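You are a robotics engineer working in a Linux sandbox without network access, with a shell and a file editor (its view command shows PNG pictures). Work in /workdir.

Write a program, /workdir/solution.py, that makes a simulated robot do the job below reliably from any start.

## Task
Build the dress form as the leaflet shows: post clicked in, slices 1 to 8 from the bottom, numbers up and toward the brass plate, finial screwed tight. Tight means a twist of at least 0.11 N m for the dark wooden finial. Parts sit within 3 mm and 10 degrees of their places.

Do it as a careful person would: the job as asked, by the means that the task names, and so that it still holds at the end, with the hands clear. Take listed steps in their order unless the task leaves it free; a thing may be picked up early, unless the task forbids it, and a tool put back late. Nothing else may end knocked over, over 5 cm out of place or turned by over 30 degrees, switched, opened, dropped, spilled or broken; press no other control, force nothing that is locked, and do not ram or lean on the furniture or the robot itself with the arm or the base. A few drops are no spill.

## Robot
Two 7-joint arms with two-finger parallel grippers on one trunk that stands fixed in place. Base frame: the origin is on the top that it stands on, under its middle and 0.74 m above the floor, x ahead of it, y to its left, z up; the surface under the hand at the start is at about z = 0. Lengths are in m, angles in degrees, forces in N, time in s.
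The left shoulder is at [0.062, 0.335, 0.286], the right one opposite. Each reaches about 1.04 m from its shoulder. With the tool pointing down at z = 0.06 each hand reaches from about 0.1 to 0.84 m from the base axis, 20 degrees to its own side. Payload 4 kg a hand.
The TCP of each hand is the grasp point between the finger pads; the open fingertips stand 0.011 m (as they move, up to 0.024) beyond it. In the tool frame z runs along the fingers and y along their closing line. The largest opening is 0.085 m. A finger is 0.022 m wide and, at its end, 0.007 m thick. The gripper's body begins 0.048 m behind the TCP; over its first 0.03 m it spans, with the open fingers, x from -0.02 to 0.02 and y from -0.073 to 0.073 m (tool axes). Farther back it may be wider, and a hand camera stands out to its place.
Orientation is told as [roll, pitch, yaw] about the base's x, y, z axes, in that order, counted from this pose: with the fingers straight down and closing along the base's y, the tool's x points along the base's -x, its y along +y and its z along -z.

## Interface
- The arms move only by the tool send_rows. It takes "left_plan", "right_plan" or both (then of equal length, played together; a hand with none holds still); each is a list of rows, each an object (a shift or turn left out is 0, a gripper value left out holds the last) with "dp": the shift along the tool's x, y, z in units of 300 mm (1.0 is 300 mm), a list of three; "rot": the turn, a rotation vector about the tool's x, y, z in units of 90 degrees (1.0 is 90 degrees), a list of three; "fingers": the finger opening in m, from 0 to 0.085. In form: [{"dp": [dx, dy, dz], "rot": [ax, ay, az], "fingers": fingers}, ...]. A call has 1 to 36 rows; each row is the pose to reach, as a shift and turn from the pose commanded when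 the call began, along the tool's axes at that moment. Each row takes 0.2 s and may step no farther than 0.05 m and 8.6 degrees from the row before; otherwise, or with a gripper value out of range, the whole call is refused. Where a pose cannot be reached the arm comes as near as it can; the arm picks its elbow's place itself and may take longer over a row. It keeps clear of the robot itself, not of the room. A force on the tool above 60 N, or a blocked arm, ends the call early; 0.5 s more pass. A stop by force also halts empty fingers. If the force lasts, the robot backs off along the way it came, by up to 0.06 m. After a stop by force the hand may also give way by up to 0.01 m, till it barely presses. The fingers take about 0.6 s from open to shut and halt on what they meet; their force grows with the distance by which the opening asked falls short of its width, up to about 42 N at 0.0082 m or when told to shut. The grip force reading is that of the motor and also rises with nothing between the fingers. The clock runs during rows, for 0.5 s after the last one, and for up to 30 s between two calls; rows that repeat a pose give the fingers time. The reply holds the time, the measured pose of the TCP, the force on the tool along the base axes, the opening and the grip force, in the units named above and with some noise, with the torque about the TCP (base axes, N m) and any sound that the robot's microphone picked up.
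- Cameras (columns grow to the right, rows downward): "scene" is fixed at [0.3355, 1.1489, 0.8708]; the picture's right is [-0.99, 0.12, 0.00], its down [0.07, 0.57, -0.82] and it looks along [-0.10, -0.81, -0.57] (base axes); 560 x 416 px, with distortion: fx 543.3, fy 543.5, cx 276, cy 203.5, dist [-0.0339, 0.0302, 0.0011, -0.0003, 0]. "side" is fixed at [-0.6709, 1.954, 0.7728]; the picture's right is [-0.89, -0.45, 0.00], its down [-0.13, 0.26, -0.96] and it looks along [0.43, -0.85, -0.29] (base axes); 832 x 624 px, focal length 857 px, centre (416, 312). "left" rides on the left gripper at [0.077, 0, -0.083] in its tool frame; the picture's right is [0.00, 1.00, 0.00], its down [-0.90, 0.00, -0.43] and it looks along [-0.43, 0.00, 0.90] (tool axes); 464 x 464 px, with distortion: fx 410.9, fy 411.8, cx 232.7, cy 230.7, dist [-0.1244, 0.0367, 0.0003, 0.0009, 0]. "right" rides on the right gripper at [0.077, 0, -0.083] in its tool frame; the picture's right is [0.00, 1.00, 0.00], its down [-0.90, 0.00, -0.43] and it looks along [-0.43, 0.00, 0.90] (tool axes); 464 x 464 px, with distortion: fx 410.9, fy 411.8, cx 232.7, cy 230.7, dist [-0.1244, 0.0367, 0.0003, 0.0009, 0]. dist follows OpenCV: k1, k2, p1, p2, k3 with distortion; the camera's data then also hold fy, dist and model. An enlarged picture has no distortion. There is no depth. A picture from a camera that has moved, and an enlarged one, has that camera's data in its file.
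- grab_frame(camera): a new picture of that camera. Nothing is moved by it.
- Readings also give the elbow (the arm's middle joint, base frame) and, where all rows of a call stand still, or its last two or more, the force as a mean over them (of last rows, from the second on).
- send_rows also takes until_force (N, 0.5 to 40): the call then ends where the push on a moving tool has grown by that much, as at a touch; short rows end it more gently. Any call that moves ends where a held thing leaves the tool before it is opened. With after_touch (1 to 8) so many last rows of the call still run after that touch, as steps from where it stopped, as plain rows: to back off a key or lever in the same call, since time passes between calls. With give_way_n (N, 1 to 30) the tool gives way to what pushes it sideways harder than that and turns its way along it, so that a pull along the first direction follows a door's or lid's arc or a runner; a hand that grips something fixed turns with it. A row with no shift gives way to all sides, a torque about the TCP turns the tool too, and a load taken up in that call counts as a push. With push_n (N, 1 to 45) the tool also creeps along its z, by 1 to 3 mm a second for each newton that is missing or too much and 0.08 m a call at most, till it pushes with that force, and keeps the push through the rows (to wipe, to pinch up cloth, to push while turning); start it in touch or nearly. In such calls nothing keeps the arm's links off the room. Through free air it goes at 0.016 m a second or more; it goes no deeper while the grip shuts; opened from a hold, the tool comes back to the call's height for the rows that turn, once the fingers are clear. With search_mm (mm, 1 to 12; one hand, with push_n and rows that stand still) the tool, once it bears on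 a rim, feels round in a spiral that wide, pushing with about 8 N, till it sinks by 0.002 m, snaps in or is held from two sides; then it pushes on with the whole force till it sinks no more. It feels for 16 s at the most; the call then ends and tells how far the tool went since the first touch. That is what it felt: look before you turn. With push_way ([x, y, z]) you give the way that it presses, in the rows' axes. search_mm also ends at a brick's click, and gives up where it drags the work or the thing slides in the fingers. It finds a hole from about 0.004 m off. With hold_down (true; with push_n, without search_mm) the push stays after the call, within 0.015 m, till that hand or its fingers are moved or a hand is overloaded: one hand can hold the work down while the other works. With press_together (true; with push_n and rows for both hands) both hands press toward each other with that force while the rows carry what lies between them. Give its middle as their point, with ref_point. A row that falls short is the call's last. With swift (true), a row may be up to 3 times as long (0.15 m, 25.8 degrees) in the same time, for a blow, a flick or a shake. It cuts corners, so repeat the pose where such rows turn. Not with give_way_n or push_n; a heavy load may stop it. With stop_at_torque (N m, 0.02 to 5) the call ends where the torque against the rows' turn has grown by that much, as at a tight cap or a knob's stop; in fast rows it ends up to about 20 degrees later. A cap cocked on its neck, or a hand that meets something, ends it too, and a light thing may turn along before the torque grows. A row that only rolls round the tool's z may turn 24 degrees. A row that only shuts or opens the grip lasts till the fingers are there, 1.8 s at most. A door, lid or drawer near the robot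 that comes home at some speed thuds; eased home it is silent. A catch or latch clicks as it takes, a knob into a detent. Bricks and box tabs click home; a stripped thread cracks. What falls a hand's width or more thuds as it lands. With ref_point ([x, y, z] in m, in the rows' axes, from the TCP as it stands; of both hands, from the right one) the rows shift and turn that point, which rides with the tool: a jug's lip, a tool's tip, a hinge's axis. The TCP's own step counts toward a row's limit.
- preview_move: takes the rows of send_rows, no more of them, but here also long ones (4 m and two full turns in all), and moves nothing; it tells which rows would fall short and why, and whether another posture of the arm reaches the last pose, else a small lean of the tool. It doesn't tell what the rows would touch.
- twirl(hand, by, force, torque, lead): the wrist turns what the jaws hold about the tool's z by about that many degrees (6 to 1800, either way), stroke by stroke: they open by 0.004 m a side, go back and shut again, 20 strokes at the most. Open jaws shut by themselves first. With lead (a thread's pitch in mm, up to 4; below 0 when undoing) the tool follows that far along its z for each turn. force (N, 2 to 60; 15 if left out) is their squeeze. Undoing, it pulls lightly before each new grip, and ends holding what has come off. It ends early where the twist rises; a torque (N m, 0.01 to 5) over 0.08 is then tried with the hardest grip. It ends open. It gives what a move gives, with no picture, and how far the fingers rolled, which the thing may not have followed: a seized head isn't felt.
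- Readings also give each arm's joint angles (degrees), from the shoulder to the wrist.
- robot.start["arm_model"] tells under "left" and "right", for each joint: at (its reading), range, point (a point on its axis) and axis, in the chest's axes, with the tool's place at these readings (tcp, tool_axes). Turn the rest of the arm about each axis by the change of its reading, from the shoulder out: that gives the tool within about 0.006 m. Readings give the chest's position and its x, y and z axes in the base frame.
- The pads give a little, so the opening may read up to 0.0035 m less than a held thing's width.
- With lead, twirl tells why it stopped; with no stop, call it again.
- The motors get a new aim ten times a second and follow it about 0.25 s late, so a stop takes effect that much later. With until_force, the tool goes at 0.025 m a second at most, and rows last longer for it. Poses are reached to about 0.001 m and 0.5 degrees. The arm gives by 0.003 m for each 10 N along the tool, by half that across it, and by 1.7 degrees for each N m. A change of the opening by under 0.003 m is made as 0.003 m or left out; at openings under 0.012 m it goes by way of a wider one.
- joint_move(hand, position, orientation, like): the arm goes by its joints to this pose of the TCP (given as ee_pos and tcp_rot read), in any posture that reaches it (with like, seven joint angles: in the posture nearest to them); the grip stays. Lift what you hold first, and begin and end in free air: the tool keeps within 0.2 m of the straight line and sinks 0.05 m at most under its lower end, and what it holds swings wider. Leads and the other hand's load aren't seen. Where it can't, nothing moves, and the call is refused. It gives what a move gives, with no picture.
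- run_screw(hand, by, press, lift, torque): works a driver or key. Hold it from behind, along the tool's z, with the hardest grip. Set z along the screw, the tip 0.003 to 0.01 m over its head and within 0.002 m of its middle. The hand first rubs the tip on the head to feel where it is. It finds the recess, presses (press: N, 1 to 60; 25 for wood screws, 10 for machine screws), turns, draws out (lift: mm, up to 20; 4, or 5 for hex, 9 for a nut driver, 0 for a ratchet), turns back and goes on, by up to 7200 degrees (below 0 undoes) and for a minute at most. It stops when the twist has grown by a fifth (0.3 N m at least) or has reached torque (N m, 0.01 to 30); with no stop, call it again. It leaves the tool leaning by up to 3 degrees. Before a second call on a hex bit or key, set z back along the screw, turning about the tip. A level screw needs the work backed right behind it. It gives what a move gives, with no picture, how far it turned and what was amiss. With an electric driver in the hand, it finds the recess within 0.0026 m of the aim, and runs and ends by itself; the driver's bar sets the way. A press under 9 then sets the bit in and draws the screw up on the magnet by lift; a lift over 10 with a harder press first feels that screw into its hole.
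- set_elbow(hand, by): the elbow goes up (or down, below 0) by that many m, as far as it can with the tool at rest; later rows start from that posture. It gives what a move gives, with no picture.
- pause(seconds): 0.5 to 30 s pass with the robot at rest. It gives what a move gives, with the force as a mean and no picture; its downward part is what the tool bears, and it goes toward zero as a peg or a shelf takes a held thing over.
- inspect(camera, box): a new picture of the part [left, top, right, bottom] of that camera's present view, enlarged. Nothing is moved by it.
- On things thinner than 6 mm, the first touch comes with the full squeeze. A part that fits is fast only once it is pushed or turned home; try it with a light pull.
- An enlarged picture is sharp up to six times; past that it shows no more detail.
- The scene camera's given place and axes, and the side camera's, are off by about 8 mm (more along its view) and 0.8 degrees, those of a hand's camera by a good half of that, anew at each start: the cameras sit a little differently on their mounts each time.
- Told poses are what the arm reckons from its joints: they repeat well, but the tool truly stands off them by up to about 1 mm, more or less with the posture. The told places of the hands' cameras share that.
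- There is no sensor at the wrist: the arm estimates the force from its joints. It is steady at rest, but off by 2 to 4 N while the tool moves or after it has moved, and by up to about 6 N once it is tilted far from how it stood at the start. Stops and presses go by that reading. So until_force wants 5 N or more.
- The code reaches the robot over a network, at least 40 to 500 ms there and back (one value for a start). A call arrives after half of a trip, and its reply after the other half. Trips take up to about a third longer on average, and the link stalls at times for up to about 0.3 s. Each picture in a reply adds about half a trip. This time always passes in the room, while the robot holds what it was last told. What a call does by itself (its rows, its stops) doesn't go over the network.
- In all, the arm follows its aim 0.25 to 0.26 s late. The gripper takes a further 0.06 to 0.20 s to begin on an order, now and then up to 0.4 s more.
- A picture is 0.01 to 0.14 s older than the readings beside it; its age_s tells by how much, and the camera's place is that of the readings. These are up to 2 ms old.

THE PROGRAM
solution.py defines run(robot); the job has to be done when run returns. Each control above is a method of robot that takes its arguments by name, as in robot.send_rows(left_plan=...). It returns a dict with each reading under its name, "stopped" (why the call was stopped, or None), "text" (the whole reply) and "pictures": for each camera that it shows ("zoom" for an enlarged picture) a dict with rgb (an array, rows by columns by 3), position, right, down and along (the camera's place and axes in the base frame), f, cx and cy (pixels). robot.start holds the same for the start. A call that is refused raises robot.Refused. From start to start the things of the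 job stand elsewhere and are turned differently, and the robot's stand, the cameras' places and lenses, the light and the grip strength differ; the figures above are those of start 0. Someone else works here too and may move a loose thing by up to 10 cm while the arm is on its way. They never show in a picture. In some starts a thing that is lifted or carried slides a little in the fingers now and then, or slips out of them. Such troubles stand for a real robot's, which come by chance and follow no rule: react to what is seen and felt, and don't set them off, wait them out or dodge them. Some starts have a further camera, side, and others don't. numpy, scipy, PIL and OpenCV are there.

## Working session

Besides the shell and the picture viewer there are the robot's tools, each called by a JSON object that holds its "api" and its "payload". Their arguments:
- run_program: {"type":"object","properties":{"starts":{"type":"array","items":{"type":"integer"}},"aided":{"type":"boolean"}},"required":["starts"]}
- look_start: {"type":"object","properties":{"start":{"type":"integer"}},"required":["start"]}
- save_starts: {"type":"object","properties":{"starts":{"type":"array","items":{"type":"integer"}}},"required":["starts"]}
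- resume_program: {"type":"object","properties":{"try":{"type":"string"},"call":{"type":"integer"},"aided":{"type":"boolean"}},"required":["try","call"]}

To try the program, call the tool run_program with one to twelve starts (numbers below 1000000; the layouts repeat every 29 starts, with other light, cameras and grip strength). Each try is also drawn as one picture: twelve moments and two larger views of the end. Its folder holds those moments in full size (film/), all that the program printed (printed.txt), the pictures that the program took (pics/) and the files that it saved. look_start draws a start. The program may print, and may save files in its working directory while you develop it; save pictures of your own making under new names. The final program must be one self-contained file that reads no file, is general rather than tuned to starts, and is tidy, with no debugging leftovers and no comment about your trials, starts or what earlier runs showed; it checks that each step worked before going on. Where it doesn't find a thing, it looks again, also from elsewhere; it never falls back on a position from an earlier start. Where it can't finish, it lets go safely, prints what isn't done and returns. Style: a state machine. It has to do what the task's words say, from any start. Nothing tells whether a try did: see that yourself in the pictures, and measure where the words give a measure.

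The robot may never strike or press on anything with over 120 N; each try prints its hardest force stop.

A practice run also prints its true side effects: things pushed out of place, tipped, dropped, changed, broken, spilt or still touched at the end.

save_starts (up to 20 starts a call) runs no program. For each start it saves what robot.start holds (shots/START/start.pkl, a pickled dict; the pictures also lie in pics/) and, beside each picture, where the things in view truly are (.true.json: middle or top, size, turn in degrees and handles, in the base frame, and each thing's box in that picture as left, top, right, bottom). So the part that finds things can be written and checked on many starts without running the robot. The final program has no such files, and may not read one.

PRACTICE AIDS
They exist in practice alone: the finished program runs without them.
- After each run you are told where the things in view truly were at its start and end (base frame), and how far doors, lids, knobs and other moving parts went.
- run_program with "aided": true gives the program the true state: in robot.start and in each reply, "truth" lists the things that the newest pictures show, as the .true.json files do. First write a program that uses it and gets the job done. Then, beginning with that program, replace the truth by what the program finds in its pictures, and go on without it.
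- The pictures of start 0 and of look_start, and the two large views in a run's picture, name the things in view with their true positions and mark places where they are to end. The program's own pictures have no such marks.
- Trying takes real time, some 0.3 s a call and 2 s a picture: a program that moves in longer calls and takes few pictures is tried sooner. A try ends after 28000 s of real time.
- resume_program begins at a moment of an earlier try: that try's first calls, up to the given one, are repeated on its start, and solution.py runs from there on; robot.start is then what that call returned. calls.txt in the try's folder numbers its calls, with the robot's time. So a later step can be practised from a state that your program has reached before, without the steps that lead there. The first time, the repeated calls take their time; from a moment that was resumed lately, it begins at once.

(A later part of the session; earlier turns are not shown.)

```bash
cd /workdir && wc -l src/*.py && cat mk.sh && cat src/k_job.py
```

```text
  138 src/a_geometry.py
  132 src/b_kinematics.py
  182 src/c_arm.py
  106 src/d_camera.py
   43 src/dev.py
  128 src/e_shapes.py
  130 src/f_fitting.py
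  252 src/g_finding.py
  128 src/h_table.py
  124 src/i_looking.py
  250 src/j_planning.py
  304 src/k_job.py
 1917 total
#!/bin/bash
cd /workdir; cat src/[a-z]_*.py src/dev.py $1 > solution.py; python3 -m py_compile solution.py && date


# --------------------------------------------------------------------------------------------------------------
# The job, as a state machine: each state does one step, checks it, and returns the next state
# --------------------------------------------------------------------------------------------------------------

TOUCH = 7.0
SQUEEZE = 0.009
TIGHT = 0.16
THREAD_PITCH = 1.0
MOST_TROUBLES = 9
PROBES = [(0, 0), (0.7, 0), (-0.7, 0), (0, 0.7), (0, -0.7), (1.4, 0), (-1.4, 0), (0.9, 0.8), (-0.9, -0.8), (0.9, -0.8), (-0.9, 0.8)]


def swing_onto(old, new):
    """The least turn that brings one direction onto another."""
    return turn(unit(np.cross(old, new)), angle_between(old, new))


def without_spin(old, body):
    """The body's pose, turned about its own axis so as to be as like the old pose as it can be."""
    return pose(swing_onto(old[:3, 2], body.pose[:3, 2]) @ old[:3, :3], body.pose[:3, 3])


class Job:
    def __init__(self, robot):
        self.crew = Crew(robot)
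        self.table, self.planner = self.crew.table, Planner(self.crew)
        self.name, self.plan, self.arm = 'post', None, self.crew.right
        self.on_part = self.width = self.seated = None
        self.troubles = self.searches = 0
        self.last_seen = np.array([0.37, 0.1])

    def run(self):
        state = self.look_around
        while state:
            try:
                state = state()
            except Trouble as trouble:
                print(f'{self.name}: {trouble}')
                log('TROUBLE', self.name, trouble)  # DEV
                self.troubles += 1
                state = self.recover if self.troubles < MOST_TROUBLES else self.give_up

    @property
    def shape(self):
        return SHAPES[self.name]

    @property
    def held(self):
        return Body(self.shape, self.arm.tool @ inverse(self.on_part))

    def close_up(self, body):
        return self.arm.camera.shoot(body.middle, np.linalg.norm(body.shape.half[[0, 2]]) + 0.012)

    def hold(self, on_part):
        """Note how the hand holds the part; None when it is empty."""
        self.on_part, self.arm.load = on_part, np.zeros((0, 4))
        if on_part is not None:
            points = apply(inverse(on_part), self.shape.points[::len(self.shape.points) // 60])
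            self.arm.load = np.column_stack([points, np.full(len(points), 2 * MM)])

    def look_in_hand(self, covers=()):
        """Measure how the part lies in the fingers."""
        if self.arm.opening < self.width - 4 * MM:
            self.hold(None)
            raise Trouble('it slipped out of the fingers')
        tool, shape = self.arm.tool, POST_END if self.name == 'post' else self.shape
        before, pads = Body(shape, self.held.pose), tool @ pose(place=(0, 0, 0.012))
        play = (0.002, 0.0005, 0.002, 0.5, 4, 0.5) if self.name == 'post' else (0.004, 0.001, 0.004, 4, 8, 4)
        picture, fits = self.close_up(before), []
        for slide in np.array([0, 4, -4, 8, -8]) * MM:
            body = Body(shape, shifted(before.pose, -slide * before.pose[:3, 2]))
            fits.append(fit(body, [picture], play, NARROWING[1:], covers, about=pads))
            if body.match > 0.75:
                break
        body = max(fits, key=lambda body: body.match)
        log('in hand', round(body.match, 2), (body.middle - before.middle) @ tool[:3, :3] * 1000, rotation_vector((inverse(before.pose) @ body.pose)[:3, :3]))  # DEV
        seen_as('hand', picture, body)  # DEV
        if body.match < 0.4:
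            raise Trouble('it is not seen in the fingers')
        self.hold(inverse(without_spin(before.pose, body) if self.name in ROUND else body.pose) @ tool)

    def sink(self, goal, step, force=TOUCH):
        """Go gently straight to the goal, or to a touch before it. Returns how far above it the hand is."""
        self.arm.glide(goal, step=step, until_force=force)
        return self.arm.tool[2, 3] - goal[2, 3]

    def push_down(self, force, rows=3, **options):
        way = (-self.arm.aim[2, :3]).tolist()
        return self.arm.glide(self.arm.aim, rest=rows, push_n=force, push_way=way, **options)

    # The states

    def look_around(self):
        """Calibrate each camera, and survey the table on its side."""
        crew, table = self.crew, self.table
        for self.arm in (crew.right, crew.left):
            if not self.arm.calibrated:
                crew.calibrate(self.arm)
                log('cal', self.arm.name, self.arm.camera.correction[:3, 3], rotation_vector(self.arm.camera.correction[:3, :3]), table.foot.pose[:3, 3])  # DEV
            if not table.leaflet:
                crew.find_leaflet(self.arm)
            if self.arm.name in table.unseen:
                crew.survey(self.arm, np.array([0.37, table.middle + 0.24 * self.arm.side]), 70 * self.arm.side)
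                del table.unseen[self.arm.name]
        table.unseen.clear()
        return self.choose

    def choose(self):
        """Plan the next carry of the part whose turn it is."""
        waiting = [name for name in SEATS if name not in self.table.built]
        if not waiting:
            return self.finish
        self.name = waiting[0]
        if self.name not in self.table.loose:
            return self.search
        self.plan = self.planner.plan(self.name, self.table.loose[self.name])
        if not self.plan:
            del self.table.loose[self.name]
            raise Trouble('there is no way to take it')
        self.arm = self.plan.arm
        log('PLAN', self.name, self.arm.name, 'lean', round(np.degrees(np.arctan2(self.plan.grasp.on_part[2, 0], -self.plan.grasp.on_part[2, 2]))), 'cost', round(self.plan.cost), 'rest', None if self.plan.rest is None else self.plan.rest[:3, 3], self.plan.grasp.on_part[:3, 3] * 1000, self.plan.grasp.opening)  # DEV
        return self.approach

    def search(self):
        """Look for the part: where the hand last was, and then all over the table, from changing sides."""
        table = self.table
        places = [(0.37, 0.24), (0.37, -0.24), (0.3, 0), (0.4, 0.45), (0.4, -0.45), (0.18, 0.15), (0.18, -0.15)]
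        places = [np.array([x, table.middle + y]) for x, y in places]
        places = [self.last_seen] + sorted(places, key=lambda place: np.linalg.norm(place - self.last_seen))
        for place in places:
            self.searches += 1
            self.arm = self.crew.left if place[1] > table.middle else self.crew.right
            with suppress(NoWay):
                self.crew.survey(self.arm, place, 70 * self.arm.side + 137 * self.searches)
            if self.name in table.loose:
                return self.choose
        table.loose.clear()
        raise Trouble('it was not found')

    def approach(self):
        """Go over the part, and see that it and the things about it still lie where they did."""
        table, arm, grasp = self.table, self.arm, self.plan.grasp
        known = table.loose[self.name]
        self.last_seen = known.middle[:2]
        arm.grip(grasp.opening)
        self.crew.travel(arm, [[backed(grasp.tool, HOVER), grasp.tool]])
        picture, covers = self.close_up(known), table.bodies(self.name)
        tilting = 0.02 if self.name == 'post' else 5
        body = Body(self.shape, known.pose)
        for rising, reaches in ((0.0005, NARROWING), (0.0001, NARROWING[3:])):
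            table.settle(fit(body, [picture], (0.01, 0.01, rising, tilting, tilting, 10), reaches, covers))
        seen_as('look', picture, body)  # DEV
        change = (body.pose if self.name.startswith('slice') else without_spin(known.pose, body)) @ inverse(known.pose)
        log('look', round(body.match, 2), (body.middle - known.middle) * 1000, rotation_vector(change[:3, :3]), 'tilt', round(body.tilt))  # DEV
        if body.match < 0.5 or np.linalg.norm(body.middle - known.middle) > 6 * MM:
            del table.loose[self.name]
            raise Trouble('it does not lie where it did')
        table.loose[self.name], grasp.tool = body, change @ grasp.tool
        return self.take

    def take(self):
        """Close the fingers on the part and lift it."""
        table, arm, grasp = self.table, self.arm, self.plan.grasp
        arm.glide(backed(grasp.tool, 0.04))
        short = self.sink(grasp.tool, 0.005)
        if short < 2.5 * MM:
            arm.grip(grasp.width - SQUEEZE if self.name != 'post' else 0)
        if short >= 2.5 * MM or abs(arm.opening - grasp.width + MM) > 4 * MM:
            self.planner.failed.append((self.name, grasp.tool))
            del table.loose[self.name]
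            arm.grip(grasp.opening)
            arm.glide(backed(grasp.tool, HOVER))
            raise Trouble('the fingers did not get hold of it')
        del table.loose[self.name]
        self.width = arm.opening
        self.hold(grasp.on_part)
        arm.glide(shifted(grasp.tool, 0.01 * Z), shifted(grasp.tool, HOVER * Z), step=0.012)
        self.look_in_hand()
        return self.carry if self.plan.rest is None else self.put_down

    def put_down(self):
        """Put the part down on the table, to take it anew."""
        table, arm = self.table, self.arm
        self.crew.travel(arm, [self.planner.rest_path(self.name, self.plan.rest, self.on_part)])
        self.look_in_hand()
        tool = self.plan.rest @ self.on_part
        self.last_seen = tool[:2, 3]
        arm.glide(shifted(tool, 0.012 * Z))
        self.sink(shifted(tool, -0.5 * MM * Z), 0.002)
        self.let_go()
        arm.glide(backed(arm.aim, HOVER))
        body = Body(self.shape, self.plan.rest)
        table.settle(fit(body, [self.close_up(body)], covers=table.bodies()))
        log('put down', round(body.match, 2), body.middle, body.tilt)  # DEV
        if body.match > 0.6:
            table.loose[self.name] = body
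        return self.choose

    def let_go(self):
        self.arm.grip(max(self.width + RELEASE + MM, 0.02))
        self.hold(None)

    def carry(self):
        """Bring the part to the form, and see exactly where the post's tip, or the foot's slot, is."""
        table, arm, name = self.table, self.arm, self.name
        goals = seat_poses(name, table.seat(name))
        costs = self.planner.goal_costs(name, [Grasp(arm.tool, self.on_part, self.width, 0, 0)], goals, 1.5 * MM)[0]
        goals = goals[costs <= costs.min() + 30]
        if not np.isfinite(costs.min()):
            raise Trouble('it lies too askew in the fingers')
        seated = goals[self.crew.travel(arm, [self.planner.seat_path(name, goal, self.on_part) for goal in goals])]
        self.last_seen = seated[:2, 3]
        self.look_in_hand(table.form)
        known = table.form[:2][-1]
        point, radius = (known.middle, 0.07) if name == 'post' else (apply(known.pose, (0, 0, 0.228)), 0.028)
        picture = arm.camera.shoot(point, radius)
        seen = fit(Body(known.shape, known.pose), [picture], (0.005, 0.005, 2e-4, 0.05, 0.05, 1), NARROWING[1:],
                   [self.held, *table.form[2:]])
        seen_as('top', picture, seen)  # DEV
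        log('top', round(seen.match, 2), (seen.middle - known.middle) * 1000)  # DEV
        if seen.match < 0.45:
            raise Trouble('the form is not seen where it stood')
        self.seated = shifted(seated, (seen.middle - known.middle) * (1, 1, 0))
        return {'post': self.click_in, 'finial': self.screw_on}.get(name, self.thread)

    def over(self, top, height, offset=(0, 0, 0)):
        """The tool pose that holds the part as on its seat, but with its underside that far over the top."""
        return shifted(self.seated @ self.on_part, (top + height - SEATS[self.name]) * Z + offset)

    def feel_in(self, top, depth):
        """Lower the part by the depth past the top; where it bears on the rim, lift it and try again close by."""
        aside = unit((self.seated @ self.on_part)[:3, 1] * (1, 1, 0))
        self.arm.glide(self.over(top, OVER_TIP))
        for ahead, side in PROBES:
            offset = MM * (ahead * np.cross(aside, Z) + side * aside)
            self.look_in_hand(self.table.form)
            self.arm.glide(self.over(top, 0.006, offset), self.over(top, 0.0025, offset), step=0.008)
            if self.sink(self.over(top, -depth, offset), 0.0015) < 2 * MM:
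                self.seated = shifted(self.seated, offset)
                return
            log('blocked at', self.held.pose[:3, 3], offset)  # DEV
            self.arm.glide(self.over(top, 0.008, offset), step=0.01)
        raise Trouble('it does not go in')

    def click_in(self):
        """Bring the tenon into the foot's slot, and push till it clicks."""
        self.feel_in(SHAPES['foot'].height, 0.012)
        for force in (20, 33, 45):
            if 'click' in self.push_down(force, 8)['text'].lower():
                log('post height', self.held.pose[:3, 3])  # DEV
                return self.leave
        raise Trouble('it did not click in')

    def thread(self):
        """Lower the part over the post's tip and down to its seat."""
        self.feel_in(POST_TOP, min(0.03, POST_TOP - SEATS[self.name] - 0.002))
        if self.sink(self.over(SEATS[self.name], -0.5 * MM), 0.005) > 3 * MM:
            raise Trouble('it does not go down the post')
        return self.leave

    def screw_on(self):
        """Set the finial on the thread and turn it till it is tight."""
        self.feel_in(POST_TOP, -0.002)
        self.sink(self.over(POST_TOP, -0.008), 0.001)
        log('finial at', self.held.pose[:3, 3])  # DEV
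        for _ in range(4):
            reply = self.arm.link.call('twirl', hand=self.arm.name, by=1440, force=20, torque=TIGHT, lead=THREAD_PITCH)
            self.arm.aim = self.arm.tool
            log('finial at', self.held.pose[:3, 3], reply['stopped'])  # DEV
            if 'twist' in reply['text']:
                break
        return self.leave

    def leave(self):
        """Let go, draw back, and see that the part sits on its seat."""
        table, arm, name = self.table, self.arm, self.name
        self.let_go()
        arm.glide(withdrawn(arm.aim), step=0.015)
        body = Body(self.shape, self.seated)
        picture = self.close_up(body)
        fit(body, [picture], (0.005, 0.005, 0.005, 5, 5, 10), covers=table.form)
        seen_as('seated', picture, body)  # DEV
        log('SEATED', name, round(body.match, 2), (body.middle - Body(self.shape, self.seated).middle) * 1000, rotation_vector((inverse(self.seated) @ body.pose)[:3, :3]))  # DEV
        table.built.append(name)
        self.troubles = 0
        return self.choose

    def recover(self):
        return self.give_up if self.on_part is not None or self.table.unseen else self.choose

    def finish(self):
        for arm in self.crew.arms:
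            self.crew.park(arm)
        print('The dress form is built.')

    def give_up(self):
        print('Not done:', ', '.join(name for name in SEATS if name not in self.table.built))


def run(robot):
    robot = Spy(robot)  # DEV
    Job(robot).run()
```

```bash
cd /workdir && cat src/j_planning.py
```

```text
# --------------------------------------------------------------------------------------------------------------
# Planning: how to take a part, and where to bring it
# --------------------------------------------------------------------------------------------------------------

PAD_WIDTH, PAD_LENGTH, PAD_THICKNESS = 0.022, 0.0375, 0.0075
TIP_ROOM = 1.5 * MM
HOVER, RELEASE = 0.07, 0.009
OVER_TIP = 0.02
GOOD_ENOUGH, DETOUR = 200, 120

# The stretches of each part's axis (mm) that the pads may bear on, each with what it costs to choose it.
HOLDS = {name: [(0, SHAPES[name].height / MM, 0)] for name in SEATS}
HOLDS.update(post=[(62, 78, 0), (87, 103, 5), (112, 128, 25), (137, 153, 60)], sleeve=[(8, 28, 0)], finial=[(16.4, 28.4, 0)])


@dataclass(eq=False)
class Grasp:
    """A tool pose on a part: where the part lies, and in the part's own frame."""
    tool: np.ndarray
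    on_part: np.ndarray
    width: float
    opening: float
    cost: float


@dataclass
class Plan:
    """One carry of a part, to its seat or to a rest on the table from which it can be taken better."""
    arm: Arm
    grasp: Grasp
    rest: np.ndarray | None
    cost: float


def about_middle(shape, axes):
    return pose(axes, shape.middle - axes @ shape.middle)


def handy_pose(name, body):
    """The pose to plan with: a round part has its y level, and a lying post is rolled as the jaws will roll it."""
    frame, level = body.pose.copy(), axes_along(body.pose[:3, 2], Z)
    if name in ROUND:
        frame[:3, :3] = level
    elif name == 'post' and body.tilt > 45:
        frame[:3, :3] = level @ turn(Z, 90 * round(heading(level.T @ frame[:3, 0]) / 90))
    return frame


def upward(tools):
    """The way up that lies in the plane of the pads."""
    closing = tools[..., :3, 1]
    return unit(Z - closing * closing[..., 2:])


def backed(tools, distance):
    """The tool poses that far back on the way in, which comes half from above and half along the fingers."""
    moved = tools.copy()
    moved[..., :3, 3] += distance * unit(upward(tools) - tools[..., :3, 2])
    return moved


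def withdrawn(tools):
    return tools @ pose(place=(0, 0, -HOVER))


def pad_cover(tools, line, tip):
    """How much of the line of points the pads cover, for each tool pose."""
    local = np.einsum('nji,nkj->nki', tools[:, :3, :3], line - tools[:, None, :3, 3])
    inside = np.minimum(PAD_WIDTH / 2 - np.abs(local[..., 0]), PAD_LENGTH / 2 - np.abs(local[..., 2] - tip + PAD_LENGTH / 2))
    return np.clip(0.4 + inside / (6 * MM), 0, 1).mean(axis=1)


def seat_poses(name, seat):
    """All poses in which the part sits rightly on its seat."""
    yaws = np.arange(0, 360, 20) if name in ROUND else (0, 180) if name == 'post' else (0,)
    flips = (0, 180) if name in REVERSIBLE else (0,)
    return np.array([seat @ about_middle(SHAPES[name], turn(Z, yaw) @ turn(Y, flip)) for yaw in yaws for flip in flips])


def suits_seat(name, on_part):
    """The finial is turned about the tool's axis; the camera has to see the post's tenon, and down on the disc."""
    lean = np.degrees(np.arctan2(on_part[2, 0], -on_part[2, 2]))
    low, high = {'finial': (-3, 3), 'post': (-53, -20), 'disc': (-12, 48)}.get(name, (-52, 72))
    return low < lean < high or (name in REVERSIBLE and low < (lean % 360) - 180 < high)


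def rest_tilts(name):
    """The tilts at which a part may be put down, the most useful first; a slanting slice settles flat."""
    if name.startswith('slice'):
        return (0,), (40, -40, 60, -60), (180,)
    return ((93, -93),) if name == 'post' else ((0, 180) if name in REVERSIBLE else (0,), (92, -92))


def lookout(name, seated, on_part, top):
    """The tool pose, over the form and turned as for the seat, from which the camera sees past the part to the top."""
    tool = seated @ on_part
    tool = shifted(tool, (top[2] + OVER_TIP - apply(seated, SHAPES[name].rings)[..., 2].min()) * Z)
    if name == 'post':
        return shifted(tool, 0.015 * Z - 0.07 * unit(tool[:3, 2] * (1, 1, 0)) + 0.035 * tool[:3, 1])
    sights = apply(inverse(on_part), SHAPES[name].rings) - CAMERA_PLACE
    ray = tool[:3, :3] @ turn(Y, np.degrees(np.arctan2(sights[..., 0], sights[..., 2])).max() + 11) @ Z
    eye = apply(tool, CAMERA_PLACE)
    return shifted(tool, top - eye - ray * (eye[2] - top[2]) / max(-ray[2], 0.5)) if ray[2] < -0.5 else shifted(tool, 0.03 * Z)


class Planner:
    def __init__(self, crew):
        self.crew, self.table = crew, crew.table
        self.failed = []

    def crowding(self, name, tools, opening, slack=0.0):
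        """What each tool pose costs for coming close to things; it is infinite where the hand would touch."""
        if not len(tools):
            return np.zeros(0)
        balls = hand_balls(opening)
        balls[:, 3] += 0.5 * MM + 0.04 * (tip_reach(opening) - balls[:, 2])
        beside = ball_gaps(tools, balls, self.table.hindrances(name) + MAST)
        below = ball_gaps(tools, balls, self.table.supports())
        return np.where(np.minimum(beside, below) > -slack, 8000 * np.maximum(0.005 - beside, 0), np.inf)

    def bare_grasps(self, name, frame, stretch, azimuths):
        """Tool poses that bring the pads on a stretch of the part's axis and keep off the floor, their costs and width."""
        low, high, extra = stretch
        heights = np.linspace(low, high, 9) * MM
        block = min(SHAPES[name].blocks, key=lambda block: abs(block.frame[2, 3] - heights[4]) - block.half[2])
        width = 2 * block.half[0 if azimuths[0] == 90 else 1]
        line, tip = apply(frame, block.frame[:3, 3] * (1, 1, 0) + heights[:, None] * Z), tip_reach(width)
        axes = (frame[:3, :3] @ hand_axes(np.array(azimuths)[:, None], np.arange(-180, 180, 5)[None])).reshape(-1, 3, 3)
        axes = axes[(axes[:, 2, 2] < -0.15) & (np.abs(axes[:, 2, 1]) < 0.5)]
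        corners = np.array(list(itertools.product((-PAD_WIDTH / 2, PAD_WIDTH / 2), (-1, 1), [tip])))
        corners[:, 1] *= width / 2 + PAD_THICKNESS + 4 * MM
        tools = []
        for depth, spare in itertools.product((3, 8, 13), (0, 2, 5)):
            tool = np.tile(np.eye(4), (len(axes), 1, 1))
            tool[:, :3, :3], tool[:, :3, 3] = axes, line[4] - (tip - depth * MM) * axes[:, :, 2]
            ends = np.einsum('nij,kj->nki', axes, corners) + tool[:, None, :3, 3]
            lack = (self.table.floor(ends) + TIP_ROOM - ends[..., 2]).max(axis=1, initial=0) + spare * MM
            tool[:, :3, 3] += upward(tool) * (lack / upward(tool)[:, 2])[:, None]
            tools.append(tool)
        tools = np.concatenate(tools)
        cover = pad_cover(tools, line, tip)
        cost = extra + 120 * (1 - cover) + 60 * np.abs(tools[:, 2, 1]) + 15 * (1 + tools[:, 2, 2])
        return tools[cover > 0.35], cost[cover > 0.35], width

    def grasps(self, name, body):
        """The ways to take the part that keep clear of all else, the cheapest first."""
        frame, found = handy_pose(name, body), []
        sides = [np.arange(0, 360, 20)] if name in ROUND else [(0, 180), (90, 270)] if name == 'post' else [(0, 180)]
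        for stretch, azimuths in itertools.product(HOLDS[name], sides):
            tools, cost, width = self.bare_grasps(name, frame, stretch, azimuths)
            cost += self.crowding(name, tools, width)
            for spread, extra in ((0.016, 0), (0.008, 15)):
                opening, rating = max(width, 0.014) + spread, cost + extra
                for back in (0, 0.012, 0.03):
                    clear = np.flatnonzero(np.isfinite(rating))
                    way = backed(tools[clear], back)
                    rating[clear] += self.crowding(name, way, opening) / 2
                    rating[clear[ball_gaps(way, hand_balls(opening), Body(body.shape, frame).solids) < 2 * MM]] = np.inf
                for tool, price in zip(tools[np.isfinite(rating)], rating[np.isfinite(rating)]):
                    on_part = inverse(frame) @ tool
                    if name in ROUND:
                        on_part = pose(turn(Z, 90 - heading(on_part[:3, 1]))) @ on_part
                    price += 150 * sum(np.abs(tool - old).max() < 0.15 for failed, old in self.failed if failed == name)
                    found.append(Grasp(tool, on_part, width, opening, price))
                cost = np.where(rating < cost + extra + 8, np.inf, cost)
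        return sorted(found, key=lambda grasp: grasp.cost)

    def seat_path(self, name, seated, on_part):
        """Lookout, over the form, on the seat, and drawn back."""
        tool = seated @ on_part
        top = apply(self.table.foot.pose, (0, 0, SHAPES['foot'].height if name == 'post' else POST_TOP))
        return [lookout(name, seated, on_part, top), shifted(tool, (top[2] - SEATS[name]) * Z), tool, withdrawn(tool)]

    @staticmethod
    def rest_path(name, rest, on_part):
        tool = rest @ on_part
        return [shifted(tool, HOVER * Z), tool, backed(tool, HOVER)]

    def goal_costs(self, name, grasps, goals, slack=0.0):
        """What it costs the hand to bring the part to each goal pose with each grasp: [grasp, goal]."""
        costs = np.full((len(grasps), len(goals)), np.inf)
        for width in {grasp.width for grasp in grasps}:
            rows = [row for row, grasp in enumerate(grasps) if grasp.width == width]
            tools = (goals @ np.array([grasps[row].on_part for row in rows])[:, None]).reshape(-1, 4, 4)
            cost = np.where(tools[:, 2, 2] < 0.1, 0.0, np.inf)
            for opening in (width, width + RELEASE):
                cost[np.isfinite(cost)] += self.crowding(name, tools[np.isfinite(cost)], opening, slack) / 2
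            costs[rows] = cost.reshape(len(rows), -1)
        return costs

    def posture_costs(self, arm, name, paths):
        solids = self.table.solids(name) + self.crew.other(arm).parked_solids
        return arm.rate_postures(np.array(paths), solids)[0].min(axis=1) if paths else np.zeros(0)

    def carries(self, name, grasps, goals, goal_path, most):
        """The plans that take the part to one of the goals, the cheapest first; only the most likely are tried."""
        alike = {}
        for grasp in grasps:
            alike.setdefault((grasp.width, *np.round(grasp.on_part[:3].ravel(), 3) + 0.0), grasp)
        costs = dict(zip(alike, self.goal_costs(name, list(alike.values()), goals)))
        rated = [(grasp, (grasp.width, *np.round(grasp.on_part[:3].ravel(), 3) + 0.0)) for grasp in grasps]
        chosen = {}
        for grasp, key in sorted(rated, key=lambda entry: entry[0].cost + costs[entry[1]].min()):
            if np.isfinite(costs[key].min()):
                chosen.setdefault(tuple(np.round(np.append(grasp.tool[:3, :3], 5 * grasp.tool[:3, 3]), 1) + 0.0), (grasp, key))
        chosen, plans = list(chosen.values())[:400], []
        for arm in self.crew.arms:
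            picks = self.posture_costs(arm, name, [[backed(g.tool, HOVER), g.tool] for g, _ in chosen])
            order = np.argsort(picks + [grasp.cost + costs[key].min() for grasp, key in chosen])
            known = {}
            for pick, (grasp, key) in ((picks[index], chosen[index]) for index in order if np.isfinite(picks[index])):
                usable = np.flatnonzero(np.isfinite(costs[key]))
                if key not in known and sum(map(len, known.values())) < most:
                    known[key] = self.posture_costs(arm, name, [goal_path(name, goals[i], grasp.on_part) for i in usable])
                plans += [Plan(arm, grasp, goals[i], grasp.cost + pick + costs[key][i] + place)
                          for i, place in zip(usable, known.get(key, [])) if np.isfinite(place)]
        return sorted(plans, key=lambda plan: plan.cost)

    def plan(self, name, body, rests=2):
        """The next carry of a part on its way to its seat, with so many rests between at the most; or None."""
        grasps = self.grasps(name, body)
        final = [grasp for grasp in grasps if suits_seat(name, grasp.on_part)]
        direct = self.carries(name, final, seat_poses(name, self.table.seat(name)), self.seat_path, 150)
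        options = [Plan(plan.arm, plan.grasp, None, plan.cost) for plan in direct[:1]]
        if rests and not (options and options[0].cost < GOOD_ENOUGH):
            for further, tilts in enumerate(rest_tilts(name)):
                options += self.by_way_of_rest(name, grasps, tilts, min(further, rests - 1))
                if options:
                    break
        return min(options, key=lambda plan: plan.cost, default=None)

    def by_way_of_rest(self, name, grasps, tilts, rests):
        shape = SHAPES[name]
        rolls = (0, 90) if name == 'post' else (0,)
        goals = [resting(shape, turn(Z, yaw) @ turn(Y, tilt) @ turn(Z, roll), spot, spot[2]).pose
                 for spot in self.table.free_spots(name, 4) for yaw in range(0, 360, 30) for tilt in tilts for roll in rolls]
        goals = [goal for goal in goals if distances(apply(goal, shape.points[::9]), self.table.hindrances(name)).min() > 0.01]
        options, tried = [], []
        for plan in self.carries(name, grasps[:900], np.array(goals), self.rest_path, 500) if goals else []:
            body = Body(shape, plan.rest)
            if name.startswith('slice') and body.tilt < 90:
                body = resting(shape, turn(Z, heading(plan.rest[:3, 1]) - 90), body.middle, self.table.floor(body.middle))
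            look = np.append(body.middle, body.pose[:3, 2] if name in ROUND else body.pose[:3, :3])
            if len(options) < 3 and len(tried) < 10 and all(np.abs(look - old).max() > 0.1 for old in tried):
                tried.append(look)
                onward = self.plan(name, body, rests)
                options += [Plan(plan.arm, plan.grasp, plan.rest, plan.cost + onward.cost / 2 + DETOUR)] if onward else []
        return options
```

```bash
cd /workdir && cat src/c_arm.py src/h_table.py src/i_looking.py
```

```text
# --------------------------------------------------------------------------------------------------------------
# Moving an arm and taking its pictures
# --------------------------------------------------------------------------------------------------------------

ROUTE_MARGIN = 0.03


class Link:
    """The robot's controls, and the newest readings."""

    def __init__(self, robot):
        self.robot, self.readings = robot, robot.start

    def call(self, control, **arguments):
        try:
            reply = getattr(self.robot, control)(**arguments)
        except self.robot.Refused as refusal:
            raise Trouble(f'{control} was refused: {refusal}') from None
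        if 'left_ee_pos' in reply:
            self.readings = reply
        return reply


class Arm:
    def __init__(self, link, name):
        start = link.readings
        self.link, self.name, self.side = link, name, 1 if name == 'left' else -1
        self.kinematics = Kinematics(start['arm_model'][name],
                                     pose(np.array(start['chest axes']).T, start['chest position']))
        self.camera = Camera(self)
        self.aim = self.tool
        self.load = np.zeros((0, 4))
        self.parked, self.parked_solids, self.calibrated = False, [], False

    def reading(self, what):
        return np.array(self.link.readings[f'{self.name}_{what}'])

    @property
    def tool(self):
        swing = Rotation.from_euler('xyz', self.reading('tcp_rot'), degrees=True).as_matrix()
        return pose(swing @ TOOL_DOWN, self.reading('ee_pos'))

    @property
    def joints(self):
        return self.reading('joint angles')

    @property
    def opening(self):
        return float(self.reading('width'))

    @property
    def balls(self):
        return np.vstack([hand_balls(self.opening), self.load])

    def glide(self, *goals, step=0.03, opening=None, rest=0, **options):
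        """Go through the poses along straight lines. Returns the reply."""
        frames, last = [], self.aim
        for goal in goals:
            swing = np.linalg.norm(rotation_vector(last[:3, :3].T @ goal[:3, :3]))
            count = int(np.ceil(max(np.linalg.norm(goal[:3, 3] - last[:3, 3]) / step, swing / 8, 1)))
            frames += [between(last, goal, (i + 1) / count) for i in range(count)]
            last = goal
        frames += [last] * rest
        self.parked = False
        for first in range(0, len(frames), 36):
            chunk, rows = frames[first:first + 36], []
            for frame in chunk:
                change = inverse(self.aim) @ frame
                rows.append({'dp': (change[:3, 3] / 0.3).tolist(), 'rot': (rotation_vector(change[:3, :3]) / 90).tolist()})
                if opening is not None:
                    rows[-1]['fingers'] = float(np.clip(opening, 0, WIDEST))
            reply = self.link.call('send_rows', **{f'{self.name}_plan': rows}, **options)
            fell_short = 'out of reach' in reply['text']
            self.aim = self.tool if reply['stopped'] or fell_short or 'push_n' in options else chunk[-1]
            if fell_short:
                raise Trouble(f'the {self.name} hand fell short of its goal')
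            if reply['stopped']:
                break
        return reply

    def grip(self, opening):
        return self.glide(self.aim, opening=opening)

    def gaps(self, joints, solids, balls):
        tool, links = self.kinematics.gaps(joints, solids)
        return np.minimum(links, ball_gaps(tool, balls, solids + MAST + [self.kinematics.column]))

    def rate_postures(self, paths, solids):
        """For each straight-line path [path, frame]: the cost of each posture that can follow it, and its joints."""
        joints = self.kinematics.postures(paths.reshape(-1, 4, 4)).reshape(*paths.shape[:2], -1, 7)
        jumps = np.abs(np.diff(joints, axis=1)).max(axis=(1, 3), initial=0)
        usable = np.isfinite(joints).all(axis=(1, 3)) & (jumps < 70)
        cost = np.full(usable.shape, np.inf)
        chosen = joints.transpose(0, 2, 1, 3)[usable]
        if len(chosen):
            gap = self.kinematics.gaps(chosen.reshape(-1, 7), solids)[1].reshape(chosen.shape[:2]).min(axis=1)
            slack = self.kinematics.slack(chosen).min(axis=1)
            straight = np.abs(chosen[..., [3, 5]]).min(axis=(1, 2))
            swivel = np.repeat(SWIVELS, 4)[np.nonzero(usable)[1]]
            rating = (0.5 * np.abs(swivel) + 4 * np.maximum(22 - slack, 0) + 1500 * np.maximum(0.06 - gap, 0)
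                      + 3 * np.maximum(30 - straight, 0) + np.maximum(np.abs(chosen[:, 0, [0, 2, 4]]) - 90, 0).sum(axis=1))
            cost[usable] = np.where(gap > LINK_MARGIN, rating, np.inf)
        return cost, joints[:, 0]

    def effort(self, joints, start=None):
        change = np.abs(np.nan_to_num(joints) - (self.joints if start is None else start))
        return 0.35 * change.max(axis=-1) + 0.05 * change.sum(axis=-1)

    def travel(self, paths, solids):
        """Go round the solids to the beginning of whichever of the paths suits the arm best. Returns its index."""
        paths = np.array(paths)
        cost, joints = self.rate_postures(paths, solids)
        cost += self.effort(joints)
        cost[ball_gaps(paths[:, 0], self.balls, solids) < 0.004] = np.inf
        for flat in np.argsort(cost, axis=None)[:6]:
            index, way = np.unravel_index(flat, cost.shape)
            route = self.route(joints[index, way], solids) if np.isfinite(cost[index, way]) else None
            if route is not None:
                self.follow(route, paths[index, 0])
                return int(index)
        raise NoWay(f'no clear way for the {self.name} arm')

    def route(self, goal, solids):
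        """The shortest chain of postures to the goal whose legs are clear, from a random roadmap."""
        start, balls, limits = self.joints, self.balls, self.kinematics.limits
        ends = np.array([start, goal])
        end_gaps = self.gaps(ends, solids, balls)

        def roomy(steps):
            needed = end_gaps - 0.004 + 0.001 * np.abs(steps[:, None] - ends).max(axis=2)
            return (self.gaps(steps, solids, balls) >= np.minimum(needed.min(axis=1), ROUTE_MARGIN)).all()

        def clear(a, b):
            steps = np.linspace(a, b, int(np.abs(b - a).max() / 2) + 2)
            return roomy(steps[::6]) and roomy(steps)

        if clear(start, goal):
            return [start, goal]
        random = np.random.default_rng(len(solids))
        nodes = start + random.uniform(-0.1, 1.1, (500, 1)) * (goal - start)
        nodes += random.normal(size=nodes.shape) * random.uniform(6, 35, (500, 1))
        nodes = np.clip(nodes, limits[:, 0] + JOINT_MARGIN, limits[:, 1] - JOINT_MARGIN)
        nodes = np.vstack([start, goal, nodes[self.gaps(nodes, solids, balls) > ROUTE_MARGIN + 0.02][:120]])
        length = 8 + np.linalg.norm(nodes[:, None] - nodes, axis=2) ** 1.15
        known = set()
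        for _ in range(250):
            cost, before = dijkstra(length, indices=0, return_predecessors=True)
            if not np.isfinite(cost[1]):
                break
            chain = [1]
            while chain[0] != 0:
                chain.insert(0, before[chain[0]])
            for leg in zip(chain, chain[1:]):
                if leg not in known and not clear(*nodes[list(leg)]):
                    length[leg] = length[leg[::-1]] = np.inf
                    break
                known.add(leg)
            else:
                return list(nodes[chain])
        return None

    def follow(self, route, goal):
        """Go along the route by the joints, in hops that stay close to straight lines."""
        hops, legs = [], list(zip(route, route[1:]))
        while legs:
            a, b = legs.pop(0)
            track = self.kinematics.forward(np.linspace(a, b, 9))[0][:, :3, 3]
            bulge = np.linalg.norm(track - np.linspace(track[0], track[-1], 9), axis=1).max()
            if bulge > 0.1 or track[:, 2].min() < track[[0, -1], 2].min() - 0.025:
                legs[:0] = [(a, (a + b) / 2), ((a + b) / 2, b)]
            else:
                hops.append(b)
        self.parked = False
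        for frame, joints in zip([*self.kinematics.forward(np.array(hops))[0][:-1], goal], hops):
            angles = Rotation.from_matrix(frame[:3, :3] @ TOOL_DOWN).as_euler('xyz', degrees=True)
            reply = self.link.call('joint_move', hand=self.name, position=frame[:3, 3].tolist(),
                                   orientation=angles.tolist(), like=joints.tolist())
            self.aim = self.tool if reply['stopped'] else frame
            if reply['stopped']:
                raise Trouble(f'the {self.name} arm was stopped: {reply["stopped"]}')



# --------------------------------------------------------------------------------------------------------------
# What is known of the table
# --------------------------------------------------------------------------------------------------------------

TABLE_TOP = barrier((0, 0, 0), Z)
ELBOW_ROOM = 0.68
SEARCHED_SIDEWAYS = 0.6
TALLEST = 0.27
SURE = 0.42


class Table:
    """The form as far as it is built, the loose things about it, and the places that have not been seen yet."""

    def __init__(self):
        self.foot, self.built, self.loose = None, [], {}
        self.leaflet, self.boards, self.clutter = None, [], []
        self.unseen = {'all': barrier((0, 0, TALLEST), Z)}
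        self.middle, self.far_end = 0.06, 0.68

    def seat(self, name):
        return self.foot.pose @ pose(place=(0, 0, SEATS[name]))

    @property
    def form(self):
        return [self.foot] + [Body(SHAPES[name], self.seat(name)) for name in self.built] if self.foot else []

    def bodies(self, without=None):
        return self.form + [body for name, body in self.loose.items() if name != without]

    def supports(self):
        """What parts rest on, and fingertips may come very close to."""
        return [TABLE_TOP, *self.boards] + [s for body in self.form if body.shape is not SHAPES['post'] for s in body.solids]

    def hindrances(self, without=None):
        solids = [barrier((self.far_end, 0, 0), -X), barrier((0, self.middle - ELBOW_ROOM, 0), Y)]
        solids += [*self.unseen.values(), *self.clutter] + ([self.leaflet] if self.leaflet else [])
        bodies = self.form[1:2] + [body for name, body in self.loose.items() if name != without]
        return solids + [solid for body in bodies for solid in body.solids]

    def solids(self, without=None):
        return self.supports() + self.hindrances(without)

    def floor(self, points, margin=2 * MM):
        """The height of the table or board under each point; the boards count as wider by the margin."""
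        return np.where(distances(points * (1, 1, 0), self.boards) < margin, BOARD_HEIGHT, 0.0)

    def settle(self, body):
        """Take a body that nearly lies flat to lie flat, and one that nearly touches the floor to rest on it."""
        axes = body.pose[:3, :3]
        if min(body.tilt, 180 - body.tilt) < 2.5:
            axes = axes_along(Z * np.sign(axes[2, 2]), axes[:, 0])
            body.pose = pose(axes, body.middle - axes @ body.shape.middle)
        points = apply(body.pose, body.shape.points)
        gap = (points[:, 2] - self.floor(points, -3 * MM)).min()
        if abs(gap) < 3.5 * MM:
            body.pose = shifted(body.pose, -gap * Z)
        return body

    def free_spots(self, name, count):
        """Flat places to put a part down, the roomiest first and well apart."""
        grid = np.array(list(itertools.product(np.arange(0.22, 0.52, 0.02), self.middle + np.arange(-0.5, 0.51, 0.02), [0])))
        slabs = [Solid(board.frame, (*board.half[:2], 1)) for board in self.boards]
        flat = np.abs(distances(grid, slabs)) > SHAPES[name].half[0] + 0.015
        grid[:, 2] = self.floor(grid)
        room = flat * distances(grid + 0.01 * Z, self.hindrances(name) + self.foot.solids)
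        room *= 1 - 0.5 * np.linalg.norm(grid - (0.38, self.middle, 0), axis=1)
        spots = []
        while len(spots) < count and room.max() > 0.045:
            spots.append(grid[room.argmax()])
            room[np.linalg.norm(grid - spots[-1], axis=1) < 0.14] = 0
        return spots

    def missing(self):
        return [name for name in SEATS if name not in self.built and name not in self.loose]

    def searched(self, picture):
        """The pixels that show the work area, and not the leaflet, the form or the robot."""
        points = picture.level(0.015)
        area = (np.abs(points[..., 1] - self.middle) < SEARCHED_SIDEWAYS) & (np.abs(points[..., 0] - 0.41) < 0.3)
        for height in np.arange(0.012, TALLEST, 0.02):
            area[area] = distances(picture.level(height)[area], [self.leaflet]) > 0
        return area & (picture.open_view > 0) & ~covered(picture, self.form, 3)

    def unexplained(self, picture, margin):
        """The wooden or brass patches of a picture that no known body accounts for."""
        patches = filled(picture.colours['warm'] & self.searched(picture)) > 0
        return patches & ~covered(picture, self.loose.values(), margin)

    def forget_moved(self, picture):
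        """Drop the loose things that the picture should show but does not."""
        for name, body in list(self.loose.items()):
            if picture.shows(apply(body.pose, body.shape.rings)).mean() > 0.9:
                found = fit(Body(body.shape, body.pose), [picture], (0.01, 0.01, 0.001, 3, 3, 30), (2, 1.5, 1, 1),
                            self.bodies(name))
                if found.match < 0.4 or np.linalg.norm(found.middle - body.middle) > 4 * MM:
                    del self.loose[name]

    def note_boards(self, picture):
        for board in find_boards(picture):
            self.boards = [old for old in self.boards if np.linalg.norm(old.frame[:3, 3] - board.frame[:3, 3]) > 0.15]
            self.boards.append(board)

    def note_parts(self, spots, pictures):
        """Recognise the thing at each spot in its close pictures."""
        for spot, close in zip(spots, pictures):
            names = [name for name in COLOURS if name not in self.built and name not in self.loose]
            close = [picture for picture in close if picture.shows(spot)]
            if names and close and distances(spot, [s for body in self.loose.values() for s in body.solids]) > 0:
                sureness, name, body = recognise(spot, close, names)
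                if sureness > SURE:
                    self.loose[name] = self.settle(body)

    def note_clutter(self, picture):
        """Whatever else shows counts as an obstacle: a low one if it is as thin as a peg."""
        self.clutter = [solid for solid in self.clutter if not picture.shows(solid.frame[:3, 3])]
        for spot, radius in patch_middles(picture, self.unexplained(picture, 2), 1.7 * MM):
            height, radius = (0.017, radius + 2 * MM) if radius < 5 * MM else (0.04, 1.8 * radius)
            self.clutter.append(rod(spot * (1, 1, 0), np.append(spot[:2], height), radius))


def covered(picture, bodies, margin):
    mask = np.zeros_like(picture.open_view)
    for body in bodies:
        mask |= silhouette(picture, body)
    return cv2.dilate(mask, np.ones((2 * margin + 1,) * 2)) > 0


# --------------------------------------------------------------------------------------------------------------
# The two arms over the table, and how they look at it
# --------------------------------------------------------------------------------------------------------------

LOOK_DOWN = hand_axes(180, CAMERA_LEAN)
SURVEY_HEIGHT = 0.55


class Crew:
    """Both arms; one works while the other waits high up."""

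    def __init__(self, robot):
        link = Link(robot)
        self.left, self.right = self.arms = Arm(link, 'left'), Arm(link, 'right')
        self.table = Table()

    def other(self, arm):
        return self.right if arm is self.left else self.left

    def obstacles(self, arm):
        other = self.other(arm)
        return self.table.solids() + other.kinematics.solids(other.joints)

    def park(self, arm):
        if not arm.parked:
            place = (0.34, arm.side * max(0.4, 0.38 + arm.side * self.table.middle), 0.66)
            arm.travel([[pose(hand_axes(180, 55) @ turn(Z, roll), place)] for roll in (0, 180)], self.obstacles(arm))
            arm.parked, arm.parked_solids = True, arm.kinematics.solids(arm.joints)

    def travel(self, arm, paths):
        self.park(self.other(arm))
        return arm.travel(paths, self.obstacles(arm))

    def look_at(self, arm, point, distance, attitudes):
        self.travel(arm, [[arm.camera.viewpoint(point, distance, axes)] for axes in attitudes])

    def look_from(self, arm, point, distance, azimuth=0, slant=0):
        """Bring the camera to look at the point from about that azimuth, at that slant off the vertical."""
        self.look_at(arm, point, distance, [turn(direction(azimuth + spare + 90), slant) @ turn(Z, roll) @ LOOK_DOWN
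                                            for spare in (0, -35, 35) for roll in (0, -30, 30, -60, 60)])

    def find_foot(self, arm):
        """Look down from one place after another till the foot shows."""
        known = [self.table.foot.middle[:2]] if self.table.foot else []
        for x, y in known + [(0.32, -0.08), (0.28, -0.22), (0.28, 0.08), (0.4, -0.08), (0.3, 0.25), (0.3, -0.35)]:
            self.look_from(arm, np.array([x, y, 0]), SURVEY_HEIGHT - 0.05)
            picture = arm.camera.shoot()
            arm.camera.balance(picture)
            foot = find_foot(picture)
            if foot:
                return resting(foot.shape, turn(Z, heading(foot.pose[:3, 0])), foot.middle, 0)
        raise Trouble('the foot was not found')

    def calibrate(self, arm):
        """Find how the camera sits on its mount, from pictures of the foot from several sides."""
        table, camera = self.table, arm.camera
        foot = self.find_foot(arm)
        if not table.foot:
            table.middle = foot.middle[1]
            table.unseen = {'left': Solid(pose(place=(0.4, table.middle + 0.66, 0)), (0.25, 0.5, TALLEST)),
                            'right': Solid(pose(place=(0.4, table.middle - 0.66, 0)), (0.25, 0.5, TALLEST)),
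                            'leaflet': Solid(pose(place=(0.68, table.middle, 0)), (0.2, 0.3, TALLEST)),
                            'middle': barrier((0, 0, 0.05), Z)}
        table.foot, pictures = foot, [camera.shoot(foot.middle, 0.08)]
        for azimuth, lean, distance in ((0, 0, 0.28), (90, 10, 0.3), (90, 45, 0.26), (165, 20, 0.24), (0, 25, 0.2)):
            attitudes = [hand_axes(180 - arm.side * azimuth + spare, lean) for spare in (0, -15, 15)]
            with suppress(NoWay):
                self.look_at(arm, foot.middle, distance, attitudes)
                pictures.append(camera.shoot(foot.middle, 0.08))
        if len(pictures) < 4 or not calibrate(foot, pictures):
            raise Trouble(f'the {arm.name} camera could not be calibrated')
        arm.calibrated = True

    def find_leaflet(self, arm):
        for spread, slant in ((0.11, 12), (0.07, 22), (0.15, 5)):
            pictures = []
            for side in (arm.side, -arm.side):
                axes = turn(X, -side * 100 * spread) @ turn(Y, -slant) @ LOOK_DOWN
                self.look_at(arm, np.array([0.55, self.table.middle, 0.08]), 0.54, [axes])
                pictures.append(arm.camera.shoot())
            self.table.leaflet = find_leaflet(pictures)
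            if self.table.leaflet:
                del self.table.unseen['leaflet']
                self.table.far_end = self.table.leaflet.frame[0, 3] + 0.04
                return
        raise Trouble('the leaflet was not found')

    def survey(self, arm, point, azimuth):
        """Look at the table about a point, from above and then aslant, and bring what is known of it up to date."""
        table, camera = self.table, arm.camera
        point = np.append(point[:2], 0)
        self.look_from(arm, point, SURVEY_HEIGHT)
        above = camera.shoot()
        table.note_boards(above)
        table.forget_moved(above)
        spots = [spot for spot, _ in patch_middles(above, table.unexplained(above, 1), 8 * MM)]
        lines = post_lines(above, table.searched(above)) if 'post' in table.missing() else []
        close = [[camera.shoot(spot, 0.065)] for spot in spots]
        if spots or lines:
            self.look_from(arm, point, SURVEY_HEIGHT - 0.05, azimuth, 28)
            aslant = camera.shoot()
            for spot, pictures in zip(spots, close):
                pictures += [camera.shoot(spot, 0.065)] if aslant.shows(spot) else []
            table.note_parts(spots, close)
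            if 'post' in table.missing():
                self.note_post(camera, lines + post_lines(aslant, table.searched(aslant)), [above, aslant])
        table.note_clutter(above)

    def note_post(self, camera, lines, pictures):
        """Try the post standing in its holder and lying along each of the lines; confirm the best by its ends."""
        table, covers = self.table, self.table.bodies()
        rated = [fit_lying_post(spot, way, pictures, covers) for spot, way in lines]
        if 'holder' in table.loose:
            standing = Body(SHAPES['post'], table.loose['holder'].pose @ pose(place=(0, 0, TENON_IN_HOLDER)))
            fit(standing, pictures, covers=covers)
            rated.append((standing.match * ends_match(standing.pose, pictures, covers, 0.6), standing))
        for _, body in sorted(rated, key=lambda entry: -entry[0])[:2]:
            ends = [camera.shoot(apply(body.pose, (0, 0, along)), 0.05) for along in (0.035, 0.205)]
            fit(body, pictures + ends, covers=covers)
            if body.match * ends_match(body.pose, ends, covers, 0.6) > 0.3:
                table.loose['post'] = table.settle(body)
                return
```

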